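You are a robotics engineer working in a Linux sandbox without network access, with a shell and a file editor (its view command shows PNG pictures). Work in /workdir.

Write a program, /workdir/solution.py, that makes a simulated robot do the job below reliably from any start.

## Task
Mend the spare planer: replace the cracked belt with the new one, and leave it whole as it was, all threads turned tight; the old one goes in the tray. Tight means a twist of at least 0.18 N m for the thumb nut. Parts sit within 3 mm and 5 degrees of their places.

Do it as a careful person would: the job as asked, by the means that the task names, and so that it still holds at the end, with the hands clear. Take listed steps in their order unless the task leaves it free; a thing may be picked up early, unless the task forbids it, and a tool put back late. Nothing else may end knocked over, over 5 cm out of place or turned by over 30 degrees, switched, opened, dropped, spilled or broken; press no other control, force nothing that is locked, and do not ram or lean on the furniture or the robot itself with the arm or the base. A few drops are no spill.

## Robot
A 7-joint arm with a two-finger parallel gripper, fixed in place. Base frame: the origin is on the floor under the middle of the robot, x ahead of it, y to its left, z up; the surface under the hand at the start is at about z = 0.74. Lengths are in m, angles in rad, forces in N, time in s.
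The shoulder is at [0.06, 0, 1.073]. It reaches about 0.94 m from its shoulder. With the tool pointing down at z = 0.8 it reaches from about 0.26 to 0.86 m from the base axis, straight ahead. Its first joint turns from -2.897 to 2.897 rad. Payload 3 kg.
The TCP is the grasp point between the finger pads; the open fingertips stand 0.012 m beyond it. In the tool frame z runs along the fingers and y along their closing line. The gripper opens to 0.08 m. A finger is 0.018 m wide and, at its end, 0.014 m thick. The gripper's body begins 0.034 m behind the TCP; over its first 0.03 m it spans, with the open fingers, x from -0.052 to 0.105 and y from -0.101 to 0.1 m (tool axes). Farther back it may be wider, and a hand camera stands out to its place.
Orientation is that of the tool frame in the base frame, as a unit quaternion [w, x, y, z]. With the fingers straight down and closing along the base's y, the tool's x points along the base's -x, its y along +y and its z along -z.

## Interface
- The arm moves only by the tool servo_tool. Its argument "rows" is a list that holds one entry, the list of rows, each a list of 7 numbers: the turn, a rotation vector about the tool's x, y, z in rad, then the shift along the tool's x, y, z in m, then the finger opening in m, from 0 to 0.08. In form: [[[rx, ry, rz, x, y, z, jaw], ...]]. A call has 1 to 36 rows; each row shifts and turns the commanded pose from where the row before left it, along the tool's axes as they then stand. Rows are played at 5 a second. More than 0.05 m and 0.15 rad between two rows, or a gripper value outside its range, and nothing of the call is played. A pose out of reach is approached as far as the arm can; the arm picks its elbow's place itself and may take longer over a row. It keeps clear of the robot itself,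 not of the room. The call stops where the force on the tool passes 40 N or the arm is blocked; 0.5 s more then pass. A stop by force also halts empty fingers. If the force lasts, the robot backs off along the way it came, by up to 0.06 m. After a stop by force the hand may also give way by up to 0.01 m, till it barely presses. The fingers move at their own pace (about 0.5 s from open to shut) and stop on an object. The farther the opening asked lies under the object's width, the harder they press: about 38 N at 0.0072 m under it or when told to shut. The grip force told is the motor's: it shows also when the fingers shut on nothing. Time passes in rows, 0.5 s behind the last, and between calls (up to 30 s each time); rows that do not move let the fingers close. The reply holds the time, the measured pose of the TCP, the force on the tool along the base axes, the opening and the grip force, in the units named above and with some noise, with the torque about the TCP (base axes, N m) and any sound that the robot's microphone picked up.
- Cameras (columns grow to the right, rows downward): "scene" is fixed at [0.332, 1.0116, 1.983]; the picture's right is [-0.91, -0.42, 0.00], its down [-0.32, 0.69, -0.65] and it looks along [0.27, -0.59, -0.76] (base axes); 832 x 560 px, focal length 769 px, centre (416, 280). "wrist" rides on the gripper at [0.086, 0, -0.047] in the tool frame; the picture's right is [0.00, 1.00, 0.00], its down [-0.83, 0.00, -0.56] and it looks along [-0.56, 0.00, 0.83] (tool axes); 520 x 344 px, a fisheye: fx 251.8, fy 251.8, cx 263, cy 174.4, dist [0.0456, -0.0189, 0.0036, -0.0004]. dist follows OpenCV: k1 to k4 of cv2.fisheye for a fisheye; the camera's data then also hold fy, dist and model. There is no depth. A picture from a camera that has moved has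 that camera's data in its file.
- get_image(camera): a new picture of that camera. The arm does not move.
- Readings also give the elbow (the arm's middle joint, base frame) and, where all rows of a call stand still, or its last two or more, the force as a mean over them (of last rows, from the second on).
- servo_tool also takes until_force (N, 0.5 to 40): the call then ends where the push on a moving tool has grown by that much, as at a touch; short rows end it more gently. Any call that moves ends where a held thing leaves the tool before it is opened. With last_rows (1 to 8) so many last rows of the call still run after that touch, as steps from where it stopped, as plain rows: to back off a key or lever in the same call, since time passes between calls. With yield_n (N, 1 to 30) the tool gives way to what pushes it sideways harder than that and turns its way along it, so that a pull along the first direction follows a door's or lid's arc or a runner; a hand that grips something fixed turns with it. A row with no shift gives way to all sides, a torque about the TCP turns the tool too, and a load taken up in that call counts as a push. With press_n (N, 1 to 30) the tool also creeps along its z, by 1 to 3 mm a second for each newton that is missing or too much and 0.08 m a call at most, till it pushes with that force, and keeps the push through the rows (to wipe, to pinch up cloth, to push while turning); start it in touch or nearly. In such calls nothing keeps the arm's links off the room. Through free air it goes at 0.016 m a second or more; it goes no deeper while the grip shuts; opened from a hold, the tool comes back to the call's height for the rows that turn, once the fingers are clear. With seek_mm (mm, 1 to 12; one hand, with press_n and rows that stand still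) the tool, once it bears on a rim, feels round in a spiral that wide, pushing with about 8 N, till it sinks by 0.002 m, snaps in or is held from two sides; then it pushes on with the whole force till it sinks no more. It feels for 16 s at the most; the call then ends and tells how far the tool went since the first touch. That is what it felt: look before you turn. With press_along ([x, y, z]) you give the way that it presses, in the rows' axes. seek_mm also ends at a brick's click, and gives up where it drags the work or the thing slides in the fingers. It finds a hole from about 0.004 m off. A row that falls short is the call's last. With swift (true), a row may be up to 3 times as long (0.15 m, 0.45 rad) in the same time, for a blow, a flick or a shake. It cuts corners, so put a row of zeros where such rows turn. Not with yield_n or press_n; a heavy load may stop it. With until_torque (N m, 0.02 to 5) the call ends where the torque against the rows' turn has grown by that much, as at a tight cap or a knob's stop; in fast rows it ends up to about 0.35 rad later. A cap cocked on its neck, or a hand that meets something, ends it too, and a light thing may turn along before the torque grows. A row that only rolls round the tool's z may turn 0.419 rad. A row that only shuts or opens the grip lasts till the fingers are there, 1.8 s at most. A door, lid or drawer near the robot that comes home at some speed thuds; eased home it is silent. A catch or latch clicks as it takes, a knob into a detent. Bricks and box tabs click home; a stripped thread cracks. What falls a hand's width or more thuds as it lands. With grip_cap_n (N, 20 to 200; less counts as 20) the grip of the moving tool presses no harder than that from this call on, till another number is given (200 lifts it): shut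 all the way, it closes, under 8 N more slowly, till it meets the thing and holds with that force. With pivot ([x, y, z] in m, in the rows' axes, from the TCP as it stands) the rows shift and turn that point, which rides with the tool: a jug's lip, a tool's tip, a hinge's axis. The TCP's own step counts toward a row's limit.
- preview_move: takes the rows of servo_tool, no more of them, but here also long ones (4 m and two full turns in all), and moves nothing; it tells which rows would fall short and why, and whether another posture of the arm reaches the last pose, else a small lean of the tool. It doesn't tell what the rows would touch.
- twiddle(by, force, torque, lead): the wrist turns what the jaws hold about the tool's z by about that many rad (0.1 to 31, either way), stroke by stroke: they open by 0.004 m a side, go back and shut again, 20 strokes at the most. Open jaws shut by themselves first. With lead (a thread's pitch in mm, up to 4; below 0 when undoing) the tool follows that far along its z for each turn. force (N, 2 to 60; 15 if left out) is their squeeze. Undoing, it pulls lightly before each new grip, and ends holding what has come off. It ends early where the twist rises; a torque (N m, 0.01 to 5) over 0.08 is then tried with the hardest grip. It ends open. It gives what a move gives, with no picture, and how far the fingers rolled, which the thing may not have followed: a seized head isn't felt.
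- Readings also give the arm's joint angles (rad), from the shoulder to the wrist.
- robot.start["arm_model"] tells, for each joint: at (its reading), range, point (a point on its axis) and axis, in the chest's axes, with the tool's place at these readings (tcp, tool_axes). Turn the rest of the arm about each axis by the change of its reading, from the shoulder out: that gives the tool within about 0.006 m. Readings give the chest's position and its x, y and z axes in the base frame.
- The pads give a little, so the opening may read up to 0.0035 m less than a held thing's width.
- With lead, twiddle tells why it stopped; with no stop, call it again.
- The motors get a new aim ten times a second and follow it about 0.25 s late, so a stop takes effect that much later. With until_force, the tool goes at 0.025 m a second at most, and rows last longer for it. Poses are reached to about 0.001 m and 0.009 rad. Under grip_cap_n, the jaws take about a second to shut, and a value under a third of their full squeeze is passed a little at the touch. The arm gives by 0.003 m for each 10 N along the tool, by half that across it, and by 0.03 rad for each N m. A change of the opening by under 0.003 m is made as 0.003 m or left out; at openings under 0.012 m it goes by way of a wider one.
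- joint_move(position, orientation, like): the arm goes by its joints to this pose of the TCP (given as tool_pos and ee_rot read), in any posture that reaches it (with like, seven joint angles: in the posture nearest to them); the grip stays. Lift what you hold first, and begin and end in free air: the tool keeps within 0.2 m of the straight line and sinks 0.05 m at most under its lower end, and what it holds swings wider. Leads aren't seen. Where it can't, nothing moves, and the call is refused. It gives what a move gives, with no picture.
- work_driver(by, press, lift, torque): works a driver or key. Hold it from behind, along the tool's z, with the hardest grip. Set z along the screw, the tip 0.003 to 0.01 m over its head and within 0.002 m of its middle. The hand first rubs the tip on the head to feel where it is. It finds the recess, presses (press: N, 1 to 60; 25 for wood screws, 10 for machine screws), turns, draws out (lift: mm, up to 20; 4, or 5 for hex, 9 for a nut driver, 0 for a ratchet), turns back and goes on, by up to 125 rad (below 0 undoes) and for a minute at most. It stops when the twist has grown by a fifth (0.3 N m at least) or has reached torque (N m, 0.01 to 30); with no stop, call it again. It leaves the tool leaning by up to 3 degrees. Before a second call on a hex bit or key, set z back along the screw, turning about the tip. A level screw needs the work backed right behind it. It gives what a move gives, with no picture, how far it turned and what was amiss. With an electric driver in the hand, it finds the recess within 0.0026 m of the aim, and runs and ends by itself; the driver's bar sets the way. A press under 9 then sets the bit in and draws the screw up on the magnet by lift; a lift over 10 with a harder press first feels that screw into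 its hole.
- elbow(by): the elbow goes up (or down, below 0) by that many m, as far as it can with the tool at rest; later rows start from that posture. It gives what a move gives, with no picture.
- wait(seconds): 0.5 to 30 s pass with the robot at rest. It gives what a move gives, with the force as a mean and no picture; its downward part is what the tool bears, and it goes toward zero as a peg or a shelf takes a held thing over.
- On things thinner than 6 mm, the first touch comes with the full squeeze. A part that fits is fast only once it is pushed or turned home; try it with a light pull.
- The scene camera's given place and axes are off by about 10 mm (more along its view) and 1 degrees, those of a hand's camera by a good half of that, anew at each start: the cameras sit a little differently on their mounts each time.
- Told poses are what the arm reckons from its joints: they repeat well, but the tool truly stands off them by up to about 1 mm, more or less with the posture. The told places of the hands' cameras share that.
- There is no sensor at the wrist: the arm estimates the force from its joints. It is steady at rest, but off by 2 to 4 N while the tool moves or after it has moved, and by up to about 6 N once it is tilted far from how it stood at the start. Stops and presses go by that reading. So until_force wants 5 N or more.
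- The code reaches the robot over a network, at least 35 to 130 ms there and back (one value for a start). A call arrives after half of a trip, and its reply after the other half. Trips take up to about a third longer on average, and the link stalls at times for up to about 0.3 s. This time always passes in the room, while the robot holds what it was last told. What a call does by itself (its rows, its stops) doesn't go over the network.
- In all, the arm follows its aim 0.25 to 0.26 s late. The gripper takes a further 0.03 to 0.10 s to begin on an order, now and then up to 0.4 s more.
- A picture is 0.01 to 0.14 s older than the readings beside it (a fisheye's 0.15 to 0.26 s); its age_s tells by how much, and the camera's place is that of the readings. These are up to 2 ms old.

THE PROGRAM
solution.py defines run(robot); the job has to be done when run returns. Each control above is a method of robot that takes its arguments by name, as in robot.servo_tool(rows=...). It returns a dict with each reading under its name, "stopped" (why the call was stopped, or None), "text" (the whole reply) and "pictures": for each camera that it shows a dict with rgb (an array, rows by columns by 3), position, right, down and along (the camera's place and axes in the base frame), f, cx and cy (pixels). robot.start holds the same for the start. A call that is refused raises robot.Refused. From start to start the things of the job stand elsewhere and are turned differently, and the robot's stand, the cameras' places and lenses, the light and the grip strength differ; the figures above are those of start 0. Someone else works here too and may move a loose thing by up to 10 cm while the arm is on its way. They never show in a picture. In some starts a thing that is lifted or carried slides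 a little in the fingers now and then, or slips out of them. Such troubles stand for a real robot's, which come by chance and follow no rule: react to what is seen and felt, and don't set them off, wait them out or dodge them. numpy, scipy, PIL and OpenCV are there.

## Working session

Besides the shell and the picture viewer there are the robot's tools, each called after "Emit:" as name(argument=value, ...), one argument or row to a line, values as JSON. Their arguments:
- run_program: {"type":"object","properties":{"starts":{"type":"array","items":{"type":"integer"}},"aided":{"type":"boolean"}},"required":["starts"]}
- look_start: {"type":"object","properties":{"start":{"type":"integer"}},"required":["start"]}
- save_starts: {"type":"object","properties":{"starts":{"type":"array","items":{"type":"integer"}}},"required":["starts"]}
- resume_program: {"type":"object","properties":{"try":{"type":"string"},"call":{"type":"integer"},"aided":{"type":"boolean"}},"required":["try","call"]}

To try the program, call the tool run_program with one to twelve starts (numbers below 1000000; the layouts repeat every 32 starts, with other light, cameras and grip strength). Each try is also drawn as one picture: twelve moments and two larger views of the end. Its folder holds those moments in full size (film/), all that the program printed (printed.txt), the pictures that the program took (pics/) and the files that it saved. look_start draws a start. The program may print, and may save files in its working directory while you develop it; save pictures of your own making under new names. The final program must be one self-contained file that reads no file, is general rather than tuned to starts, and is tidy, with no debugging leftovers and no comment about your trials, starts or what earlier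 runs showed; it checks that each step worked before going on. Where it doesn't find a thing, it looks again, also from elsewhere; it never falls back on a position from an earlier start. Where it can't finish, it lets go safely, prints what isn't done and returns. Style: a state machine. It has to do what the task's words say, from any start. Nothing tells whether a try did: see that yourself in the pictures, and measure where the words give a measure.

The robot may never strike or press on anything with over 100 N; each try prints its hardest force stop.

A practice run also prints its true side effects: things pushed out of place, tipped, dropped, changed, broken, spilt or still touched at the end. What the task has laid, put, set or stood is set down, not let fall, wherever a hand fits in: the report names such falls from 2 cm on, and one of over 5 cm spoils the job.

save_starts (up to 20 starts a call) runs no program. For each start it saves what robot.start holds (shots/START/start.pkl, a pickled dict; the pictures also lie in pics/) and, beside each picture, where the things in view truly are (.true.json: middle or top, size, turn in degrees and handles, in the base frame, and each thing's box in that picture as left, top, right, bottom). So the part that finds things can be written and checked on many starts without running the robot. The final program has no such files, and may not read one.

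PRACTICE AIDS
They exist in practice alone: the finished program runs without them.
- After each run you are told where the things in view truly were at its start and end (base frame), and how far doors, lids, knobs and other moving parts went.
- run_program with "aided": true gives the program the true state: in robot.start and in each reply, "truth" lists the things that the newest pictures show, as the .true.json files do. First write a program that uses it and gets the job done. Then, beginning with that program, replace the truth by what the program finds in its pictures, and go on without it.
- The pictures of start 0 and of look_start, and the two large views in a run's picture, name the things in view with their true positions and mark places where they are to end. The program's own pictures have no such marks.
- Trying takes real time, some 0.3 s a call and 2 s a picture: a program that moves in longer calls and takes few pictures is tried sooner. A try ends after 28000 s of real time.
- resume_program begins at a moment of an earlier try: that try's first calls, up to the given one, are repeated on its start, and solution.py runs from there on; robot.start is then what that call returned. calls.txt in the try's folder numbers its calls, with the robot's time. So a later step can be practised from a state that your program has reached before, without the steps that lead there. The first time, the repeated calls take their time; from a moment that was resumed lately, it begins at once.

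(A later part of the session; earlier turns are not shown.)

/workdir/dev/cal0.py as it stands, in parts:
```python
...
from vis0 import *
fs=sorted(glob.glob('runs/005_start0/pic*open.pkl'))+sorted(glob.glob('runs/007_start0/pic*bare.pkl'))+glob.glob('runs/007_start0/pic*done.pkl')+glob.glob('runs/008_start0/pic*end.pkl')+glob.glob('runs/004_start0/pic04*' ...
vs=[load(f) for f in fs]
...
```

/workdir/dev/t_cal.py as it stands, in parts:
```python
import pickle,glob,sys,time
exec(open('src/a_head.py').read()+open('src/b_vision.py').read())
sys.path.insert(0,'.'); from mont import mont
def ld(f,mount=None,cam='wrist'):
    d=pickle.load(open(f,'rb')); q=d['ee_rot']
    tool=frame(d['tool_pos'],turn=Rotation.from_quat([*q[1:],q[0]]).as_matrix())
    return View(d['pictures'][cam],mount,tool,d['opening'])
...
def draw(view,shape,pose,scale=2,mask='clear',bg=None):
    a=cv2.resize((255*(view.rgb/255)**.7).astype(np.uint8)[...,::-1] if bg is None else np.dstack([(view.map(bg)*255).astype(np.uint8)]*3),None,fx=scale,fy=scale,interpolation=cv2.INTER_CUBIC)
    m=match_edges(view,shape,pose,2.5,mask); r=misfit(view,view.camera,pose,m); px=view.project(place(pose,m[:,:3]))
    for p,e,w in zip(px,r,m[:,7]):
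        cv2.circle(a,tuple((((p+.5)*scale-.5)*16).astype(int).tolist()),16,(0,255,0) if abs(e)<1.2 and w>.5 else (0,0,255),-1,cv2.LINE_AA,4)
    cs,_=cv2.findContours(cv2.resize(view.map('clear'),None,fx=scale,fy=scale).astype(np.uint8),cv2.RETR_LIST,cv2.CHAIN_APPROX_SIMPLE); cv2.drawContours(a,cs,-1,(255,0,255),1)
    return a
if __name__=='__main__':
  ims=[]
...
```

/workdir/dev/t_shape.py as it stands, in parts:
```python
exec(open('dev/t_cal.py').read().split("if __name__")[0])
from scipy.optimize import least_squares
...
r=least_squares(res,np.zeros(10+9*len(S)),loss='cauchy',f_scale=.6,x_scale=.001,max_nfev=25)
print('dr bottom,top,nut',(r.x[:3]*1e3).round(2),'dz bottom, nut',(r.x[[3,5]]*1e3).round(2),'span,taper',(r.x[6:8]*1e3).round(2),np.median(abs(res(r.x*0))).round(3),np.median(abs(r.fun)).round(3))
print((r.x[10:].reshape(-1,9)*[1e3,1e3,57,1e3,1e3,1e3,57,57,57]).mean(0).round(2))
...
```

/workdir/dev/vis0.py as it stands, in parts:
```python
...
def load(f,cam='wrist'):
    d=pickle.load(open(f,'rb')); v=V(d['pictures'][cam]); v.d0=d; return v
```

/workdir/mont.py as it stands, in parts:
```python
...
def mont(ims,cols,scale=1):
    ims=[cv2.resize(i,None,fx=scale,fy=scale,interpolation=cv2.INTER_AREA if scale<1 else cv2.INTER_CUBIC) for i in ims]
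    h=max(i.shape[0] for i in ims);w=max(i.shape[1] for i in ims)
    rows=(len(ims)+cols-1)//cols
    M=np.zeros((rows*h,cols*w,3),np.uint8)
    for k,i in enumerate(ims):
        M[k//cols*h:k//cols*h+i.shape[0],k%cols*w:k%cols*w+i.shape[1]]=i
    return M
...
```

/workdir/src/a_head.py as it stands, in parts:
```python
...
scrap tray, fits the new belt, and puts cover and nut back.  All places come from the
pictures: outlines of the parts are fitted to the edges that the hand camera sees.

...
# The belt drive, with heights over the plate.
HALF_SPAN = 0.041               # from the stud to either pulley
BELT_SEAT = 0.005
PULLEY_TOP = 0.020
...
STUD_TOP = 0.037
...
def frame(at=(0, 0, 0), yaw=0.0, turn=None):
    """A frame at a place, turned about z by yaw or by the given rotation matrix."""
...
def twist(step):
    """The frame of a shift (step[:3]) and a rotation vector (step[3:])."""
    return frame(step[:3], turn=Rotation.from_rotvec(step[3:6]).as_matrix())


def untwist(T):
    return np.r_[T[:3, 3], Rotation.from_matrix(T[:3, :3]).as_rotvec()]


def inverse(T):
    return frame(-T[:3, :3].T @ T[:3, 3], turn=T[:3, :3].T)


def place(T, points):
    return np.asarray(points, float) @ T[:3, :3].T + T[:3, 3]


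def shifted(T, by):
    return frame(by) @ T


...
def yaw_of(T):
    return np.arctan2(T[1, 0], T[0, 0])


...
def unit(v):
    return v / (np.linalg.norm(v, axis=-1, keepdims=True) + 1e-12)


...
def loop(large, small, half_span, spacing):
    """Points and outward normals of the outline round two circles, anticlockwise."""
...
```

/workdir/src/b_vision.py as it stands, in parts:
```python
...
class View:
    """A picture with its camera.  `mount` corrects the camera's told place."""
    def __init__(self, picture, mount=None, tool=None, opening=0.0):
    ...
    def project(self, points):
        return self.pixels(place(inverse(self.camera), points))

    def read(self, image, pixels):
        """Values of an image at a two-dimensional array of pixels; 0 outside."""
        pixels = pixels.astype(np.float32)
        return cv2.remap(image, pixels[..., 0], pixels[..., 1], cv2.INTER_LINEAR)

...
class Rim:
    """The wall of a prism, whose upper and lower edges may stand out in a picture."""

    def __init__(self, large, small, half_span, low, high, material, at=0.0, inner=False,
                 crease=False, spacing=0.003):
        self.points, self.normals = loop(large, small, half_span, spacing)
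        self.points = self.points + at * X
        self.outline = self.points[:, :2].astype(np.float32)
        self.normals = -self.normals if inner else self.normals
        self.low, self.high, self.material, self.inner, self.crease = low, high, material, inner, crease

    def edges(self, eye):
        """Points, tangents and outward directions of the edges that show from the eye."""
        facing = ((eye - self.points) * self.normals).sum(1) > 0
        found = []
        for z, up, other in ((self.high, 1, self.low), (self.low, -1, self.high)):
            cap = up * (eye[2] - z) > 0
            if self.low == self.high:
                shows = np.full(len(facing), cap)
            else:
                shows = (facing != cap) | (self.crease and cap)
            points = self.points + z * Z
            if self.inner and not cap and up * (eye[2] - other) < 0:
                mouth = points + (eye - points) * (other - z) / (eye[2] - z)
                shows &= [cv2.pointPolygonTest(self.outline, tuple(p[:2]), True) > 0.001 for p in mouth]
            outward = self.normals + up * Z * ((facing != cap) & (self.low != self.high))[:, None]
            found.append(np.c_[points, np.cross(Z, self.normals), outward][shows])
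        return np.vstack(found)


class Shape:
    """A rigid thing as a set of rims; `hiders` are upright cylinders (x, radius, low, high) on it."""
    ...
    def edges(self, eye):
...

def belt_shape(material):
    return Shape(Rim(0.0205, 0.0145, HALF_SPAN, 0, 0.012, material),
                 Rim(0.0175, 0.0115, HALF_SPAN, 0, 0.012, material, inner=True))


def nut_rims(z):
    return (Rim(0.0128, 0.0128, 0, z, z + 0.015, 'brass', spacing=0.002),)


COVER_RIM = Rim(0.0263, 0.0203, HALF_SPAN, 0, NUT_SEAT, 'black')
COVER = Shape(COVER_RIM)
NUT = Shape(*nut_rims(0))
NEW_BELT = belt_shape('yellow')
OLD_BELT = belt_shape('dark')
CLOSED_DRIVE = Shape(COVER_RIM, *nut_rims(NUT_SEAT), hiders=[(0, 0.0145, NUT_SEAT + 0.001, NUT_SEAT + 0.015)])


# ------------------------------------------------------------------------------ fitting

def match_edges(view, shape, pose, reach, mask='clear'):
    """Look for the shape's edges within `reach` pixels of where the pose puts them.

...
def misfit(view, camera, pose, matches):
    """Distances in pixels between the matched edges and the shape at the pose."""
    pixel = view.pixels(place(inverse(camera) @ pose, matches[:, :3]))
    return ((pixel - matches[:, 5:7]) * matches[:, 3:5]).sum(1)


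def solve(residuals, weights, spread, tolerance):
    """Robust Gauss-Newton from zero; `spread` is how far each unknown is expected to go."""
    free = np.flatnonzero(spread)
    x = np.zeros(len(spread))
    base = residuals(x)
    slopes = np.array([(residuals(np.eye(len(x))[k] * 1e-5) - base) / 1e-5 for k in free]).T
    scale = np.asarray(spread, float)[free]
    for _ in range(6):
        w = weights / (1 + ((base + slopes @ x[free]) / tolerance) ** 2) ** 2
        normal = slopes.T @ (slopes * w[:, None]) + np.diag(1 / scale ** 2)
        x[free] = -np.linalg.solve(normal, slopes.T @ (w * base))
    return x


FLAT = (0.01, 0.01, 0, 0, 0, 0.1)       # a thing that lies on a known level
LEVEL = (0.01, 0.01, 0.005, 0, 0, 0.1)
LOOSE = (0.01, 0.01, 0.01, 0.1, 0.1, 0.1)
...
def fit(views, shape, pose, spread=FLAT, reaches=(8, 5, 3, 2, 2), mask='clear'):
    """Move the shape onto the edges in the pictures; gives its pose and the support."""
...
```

View /workdir/v/a.png

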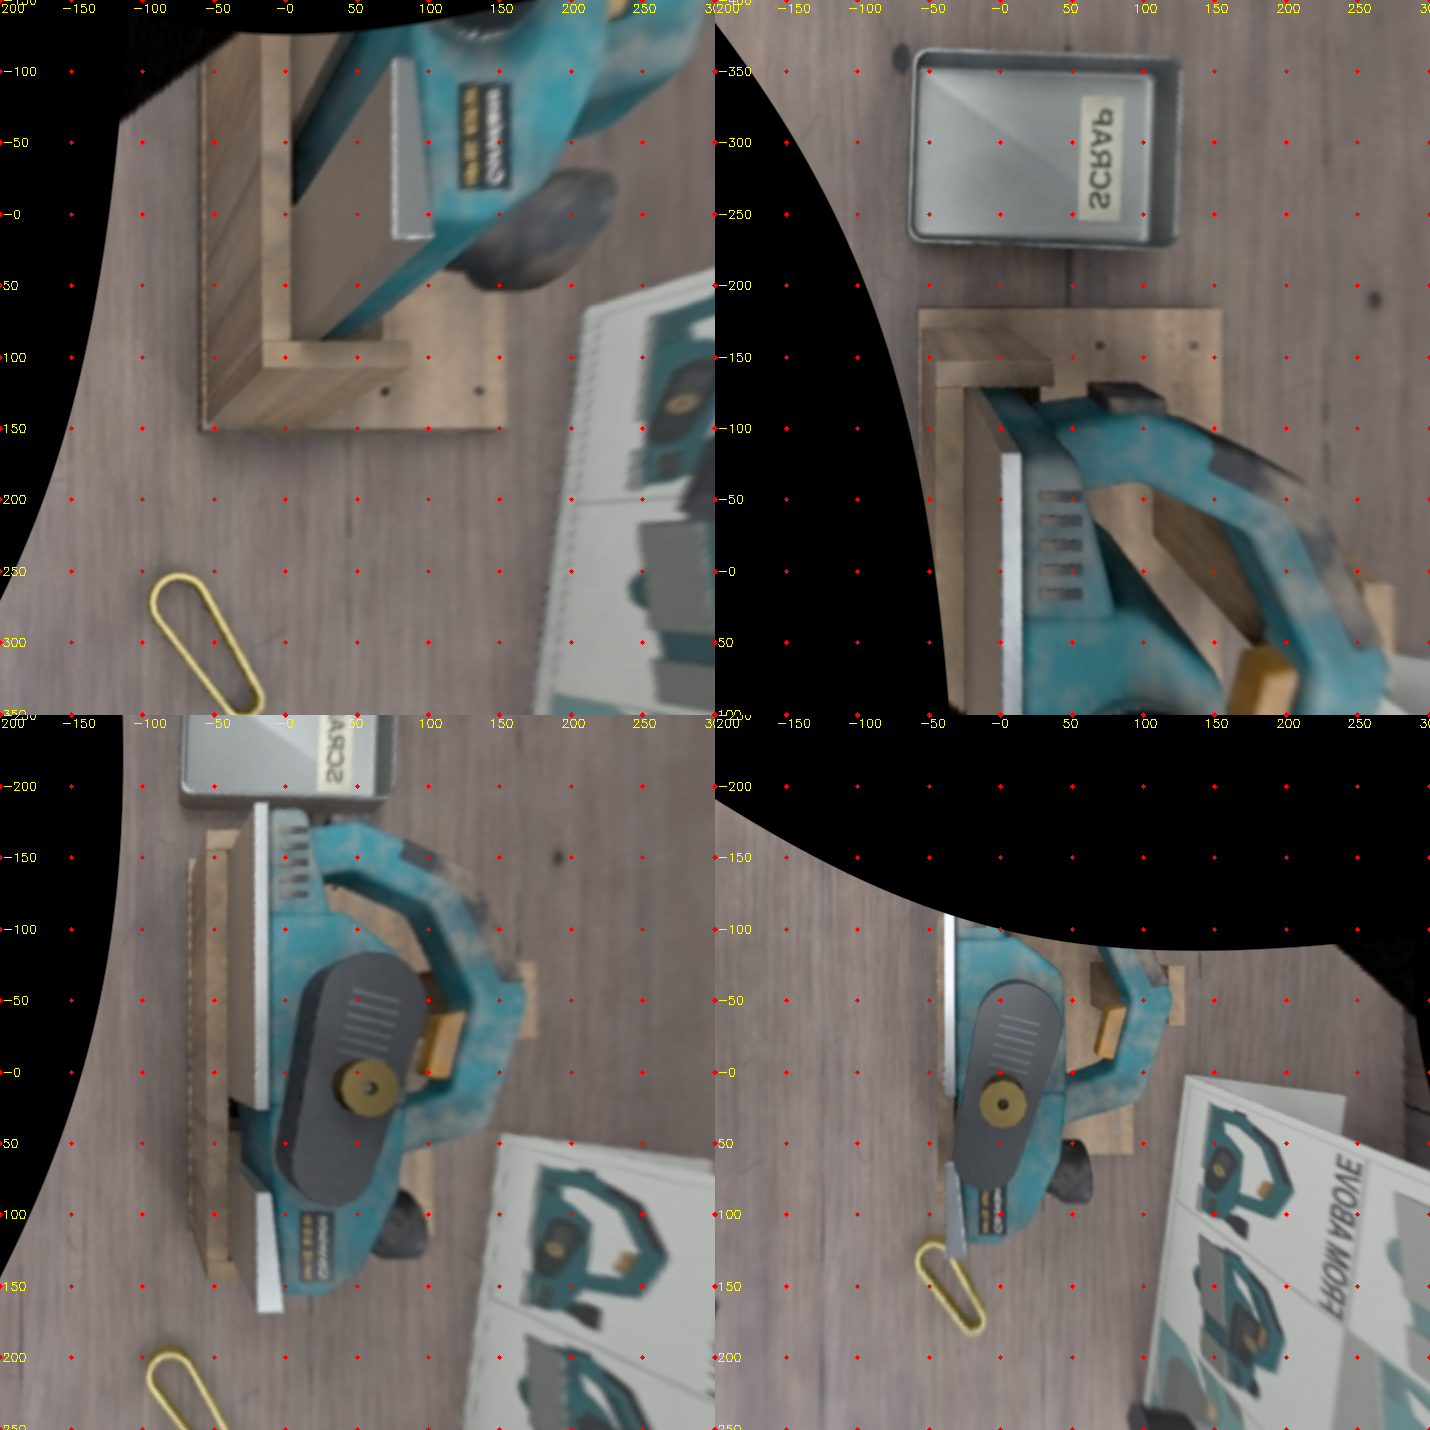

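```bash
cd /workdir
python3 - <<'E'
s=open('src/a_head.py').read()
s=s.replace("HALF_SPAN = 0.041               #","HALF_SPAN = 0.0406              #")
s+='''

def circle(radius, spacing=0.002, at=0.0):
    points, normals = loop(radius, radius, 0, spacing)
    return points + at * X, normals


def oval(large, spacing=0.003):
    """An outline that follows both pulleys, with this radius round the large one."""
    return loop(large, large - 0.006, HALF_SPAN, spacing)


def oblong(length, width, spacing):
    """Points and outward normals along the sides of a rectangle."""
    points, normals = [], []
    for normal, depth, side in ((X, length, width), (Y, width, length), (-X, length, width), (-Y, width, length)):
        for along in np.linspace(-0.45, 0.45, round(side / spacing)):
            points.append(normal * depth / 2 + np.cross(Z, normal) * along * side)
            normals.append(normal)
    return np.array(points), np.array(normals)
'''
open('src/a_head.py','w').write(s)
s=open('src/b_vision.py').read()
i=s.index("    def __init__(self, large, small, half_span"); j=s.index("    def edges(self, eye):")
s=s[:i]+'''    def __init__(self, outline, low, high, material=None, inner=False):
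        self.points, self.normals = outline[0], -outline[1] if inner else outline[1]
        self.outline = self.points[:, :2].astype(np.float32)
        self.low, self.high, self.material, self.inner = low, high, material, inner

'''+s[j:]
s=s.replace("""            if self.low == self.high:
                shows = np.full(len(facing), cap)
            else:
                shows = (facing != cap) | (self.crease and cap)
""","""            shows = np.full(len(facing), cap) if self.low == self.high else facing != cap
""")
s=s.replace("outward = self.normals + up * Z * ((facing != cap) & (self.low != self.high))[:, None]","outward = self.normals + up * Z * (self.low != self.high)")
s=s.replace('"""The wall of a prism, whose upper and lower edges may stand out in a picture."""','"""The wall of a prism, or a flat outline; a material with a minus lies outside it."""')
i=s.index("def belt_shape"); j=s.index("# ------------------------------------------------------------------------------ fitting")
s=s[:i]+'''def belt_shape(material):
    return Shape(Rim(oval(0.0206), 0, 0.012, material), Rim(oval(0.0176), 0, 0.012, material, inner=True))


COVER_RIM = Rim(oval(0.02635), 0, 0.0244, 'black')
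COVER = Shape(COVER_RIM)
NUT = Shape(Rim(circle(0.0128), 0, 0.015, 'brass'))
NEW_BELT = belt_shape('yellow')
OLD_BELT = belt_shape('dark')
CLOSED_DRIVE = Shape(COVER_RIM, Rim(circle(0.0128), 0.04, 0.04), hiders=[(0, 0.0145, 0.026, 0.04)])
OPEN_DRIVE = Shape(Rim(oval(0.0264), 0, 0, '-teal'),
                   Rim(circle(0.015, at=-HALF_SPAN), PULLEY_TOP, PULLEY_TOP),
                   Rim(circle(0.009, at=HALF_SPAN), PULLEY_TOP, PULLEY_TOP),
                   Rim(circle(0.0046, at=-HALF_SPAN), PULLEY_TOP, PULLEY_TOP),
                   Rim(circle(0.0046, at=HALF_SPAN), PULLEY_TOP, PULLEY_TOP),
                   hiders=[(-HALF_SPAN, 0.018, 0.002, 0.018), (HALF_SPAN, 0.012, 0.002, 0.018),
                           (0, 0.004, 0.021, STUD_TOP)])
TRAY = Shape(Rim(oblong(0.18, 0.13, 0.008), 0, 0.03))


'''+s[j:]
open('src/b_vision.py','w').write(s)
E
python3 dev/t_cal.py | sed 's/np.float64//g' | cut -c1-200 | head -6
cat > dev/t_shape2.py <<'E'
exec(open('dev/t_cal.py').read().split("if __name__")[0])
from scipy.optimize import least_squares
def shapefit(items,shape,spread,names):
    D=[]
    for vs,pose in items:
        pose,sc=fit(vs,shape,pose,spread); print('  sup',round(sc,2),pose[:3,3].round(4),np.degrees(yaw_of(pose)).round(2),end=';')
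        for v in vs:
            for k,rim in enumerate(shape.rims):
                m=match_edges(v,Shape(rim,hiders=shape.hiders),pose,3); m=m[m[:,7]>.6]
                c=np.clip(m[:,0],-HALF_SPAN,HALF_SPAN)
                if len(rim.points)<60: c=c*0+rim.points[:,0].mean()
                D.append((len(set(id(d[2]) for d in D)|{id(pose)})-1,v,pose,m,k,unit(np.c_[m[:,0]-c,m[:,1],0*c]),c/HALF_SPAN))
    n=len(shape.rims)
    def res(x):
        out=[]
        for i,v,pose,m,k,N,c in D:
            y=x[2*n+2+3*i:][:3]; mm=m.copy()
            mm[:,:3]+=N*(x[k]+x[2*n+1]*c)[:,None]+Z*x[n+k]*(m[:,2:3]>=shape.rims[k].high-1e-6)+X*(x[2*n]*c)[:,None]
            out.append(misfit(v,v.camera,pose@twist(np.r_[y[:2],0,0,0,y[2]]),mm))
        return np.concatenate(out+[x[:2*n+2]/.002])
    r=least_squares(res,np.zeros(2*n+2+3*len(items)),loss='cauchy',f_scale=.6,x_scale=.001,max_nfev=25)
    print('\n',names,'dr',(r.x[:n]*1e3).round(2),'dz',(r.x[n:2*n]*1e3).round(2),'span,taper',(r.x[2*n:2*n+2]*1e3).round(2),np.median(abs(res(r.x*0))).round(3),np.median(abs(r.fun)).round(3))
pose,mount=pickle.load(open('runs/009_start0/cal.pkl','rb'))
vs=[ld(f,mount) for f in sorted(glob.glob('runs/007_start0/pic*bare.pkl'))]
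shapefit([(vs,pose)],OPEN_DRIVE,FLAT,'open')
ims=[draw(v,OPEN_DRIVE,fit([v],OPEN_DRIVE,pose,LEVEL)[0],1.2) for v in (vs[1],vs[4])]
print([(untwist(inverse(pose)@fit([v],OPEN_DRIVE,pose,LEVEL)[0])[[0,1,2,5]]*[1e3,1e3,1e3,57.3]).round(1).tolist() for v in vs])
b=frame([0.705,0.337,.74],np.radians(-38))@frame([.003,0,0])
vs=[ld(f,mount) for f in sorted(glob.glob('runs/007_start0/pic*new.pkl')+glob.glob('runs/006_start0/pic*new.pkl'))]
shapefit([(vs,b),([ld('runs/007_start0/pic19_done.pkl',mount)],shifted(pose,BELT_SEAT*Z))],NEW_BELT,FLAT,'belt')
for f in ('14_newgrip','15_newup','16_newover','17_newover','18_newon'):
    v=ld(f'runs/007_start0/pic{f}.pkl',mount)
    if 'grip' in f: h=inverse(v.tool)@fit(vs,NEW_BELT,b)[0]; print('expected',(h[:3,3]*1e3).round(1))
    p,sc=fit([v],NEW_BELT,v.tool@h,LOOSE,(14,10,6,4,3,2,2)); print(f,round(sc,2),(untwist(inverse(v.tool@h)@p)*np.repeat([1e3,57.3],3)).round(1),place(p,[-.003,0,.006]).round(4))
    if f[:2] in('15','17'): ims.append(draw(v,NEW_BELT,p,1.2))
cv2.imwrite('v/a.png',mont(ims,2))
# card corners
v=View(pickle.load(open('shots/0/start.pkl','rb'))['pictures']['scene'])
def card(x):
    T=frame([x[0],x[1],.74],x[2]); w,h,l=x[3:]
    return place(T,[[0,w/2,0],[0,-w/2,0],[h*np.cos(l),-w/2,h*np.sin(l)],[h*np.cos(l),w/2,h*np.sin(l)]])
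r=least_squares(lambda x:(v.project(card(x))-[[228,519],[361,346],[281,227],[114,402]]).ravel(),[.9,.4,0,.4,.3,1.]); print('card',r.x.round(3),r.fun.round(1))
E
python3 dev/t_shape2.py | sed 's/np.float64//g'
```

```text
0 0.72 err [-0.1 -0.6] 0.17 mount [-0.3 -1.4 11.4] [ 0.61  0.03 -0.62] [(0.7), (0.93), (0.82), (0.74), (0.6), (0.92), (0.89), (0.82)] 0.4
     [[0.2, -0.2, -0.1, 0.2], [-0.5, 0.3, -0.5, 0.2], [-0.1, 0.0, 0.0, -0.0], [-0.2, -0.2, -0.3, 0.2], [0.1, 0.1, 0.2, -0.1], [0.0, 0.0, 0.0, -0.0], [-0.3, 0.1, 0.5, 0.1]]
2 0.74 err [-0.2 -1.4] 0.24 mount [ 1.6  0.1 -2. ] [-0.83  0.2   0.04] [(0.74), (0.86), (0.83), (0.81), (0.59), (0.94), (0.86), (0.8)] 0.3
     [[0.2, -0.3, -0.3, 0.3], [-0.1, 0.1, -0.3, -0.2], [-0.3, 0.1, -0.1, 0.0], [-0.2, -0.3, -0.4, 0.2], [0.3, -0.1, -0.2, 0.2], [-0.0, -0.0, 0.0, -0.1], [-0.2, 0.0, 0.6, 0.1]]
9 0.78 err [-1.2  0.6] 0.05 mount [ 0.8 -4.6  6. ] [0.34 0.43 0.09] [(0.78), (0.87), (0.91), (0.84), (0.64), (0.95), (0.85), (0.84)] 0.4
     [[-0.2, 0.3, -0.1, -0.1], [-0.2, 0.0, 0.1, -0.1], [0.2, -0.0, 0.3, 0.0], [0.0, 0.1, 0.0, 0.3], [0.2, 0.1, 0.0, -0.1], [0.0, -0.1, -0.2, 0.0], [-0.0, 0.1, 0.6, -0.1]]
  sup 0.74 [0.6939 0.0334 0.896 ] 104.33;
 open dr [-0.16 -0.57 -0.41  0.2   0.16] dz [-0.58  0.15  0.21  0.75  0.77] span,taper [ 0.05 -0.04] 0.543 0.261
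[[0.2, -0.6, 0.1, 0.1], [0.2, -0.2, -0.1, 0.3], [0.3, -0.0, 0.2, 0.1], [0.2, -0.4, -1.1, -0.0], [0.1, -0.4, -0.3, 0.1], [-0.3, -0.4, -0.7, -0.0]]
  sup 0.57 [0.7079 0.3355 0.74  ] -37.74;  sup 0.77 [0.6938 0.0332 0.901 ] 103.85;
 belt dr [ 0.28 -0.13] dz [-0.38 -2.89] span,taper [ 0.54 -0.03] 0.62 0.448
expected [ 18.8 -14.5  13.4]
14_newgrip 0.96 [-0.1 -0.1  1.   1.8 -0.3  0.1] [0.7052 0.3372 0.747 ]
15_newup 0.95 [ 0.1 -0.2  0.4  1.7 -0.5  0.1] [0.7053 0.3367 0.9964]
16_newover 0.94 [ 0.2 -2.   0.6  1.4 -0.3  0.1] [0.6949 0.0304 0.9663]
17_newover 0.91 [ 0.5 -2.1  0.9  1.5 -0.3  0.1] [0.6955 0.03   0.933 ]
18_newon 0.94 [ 0.5 -2.   0.8  1.3 -0.3  0.1] [0.6956 0.0295 0.9203]
card [ 0.824  0.449 -0.088  0.417  0.296  1.021] [-0.4  1.4 -0.  -1.1 -0.2  0.8  0.6 -1.2]
```

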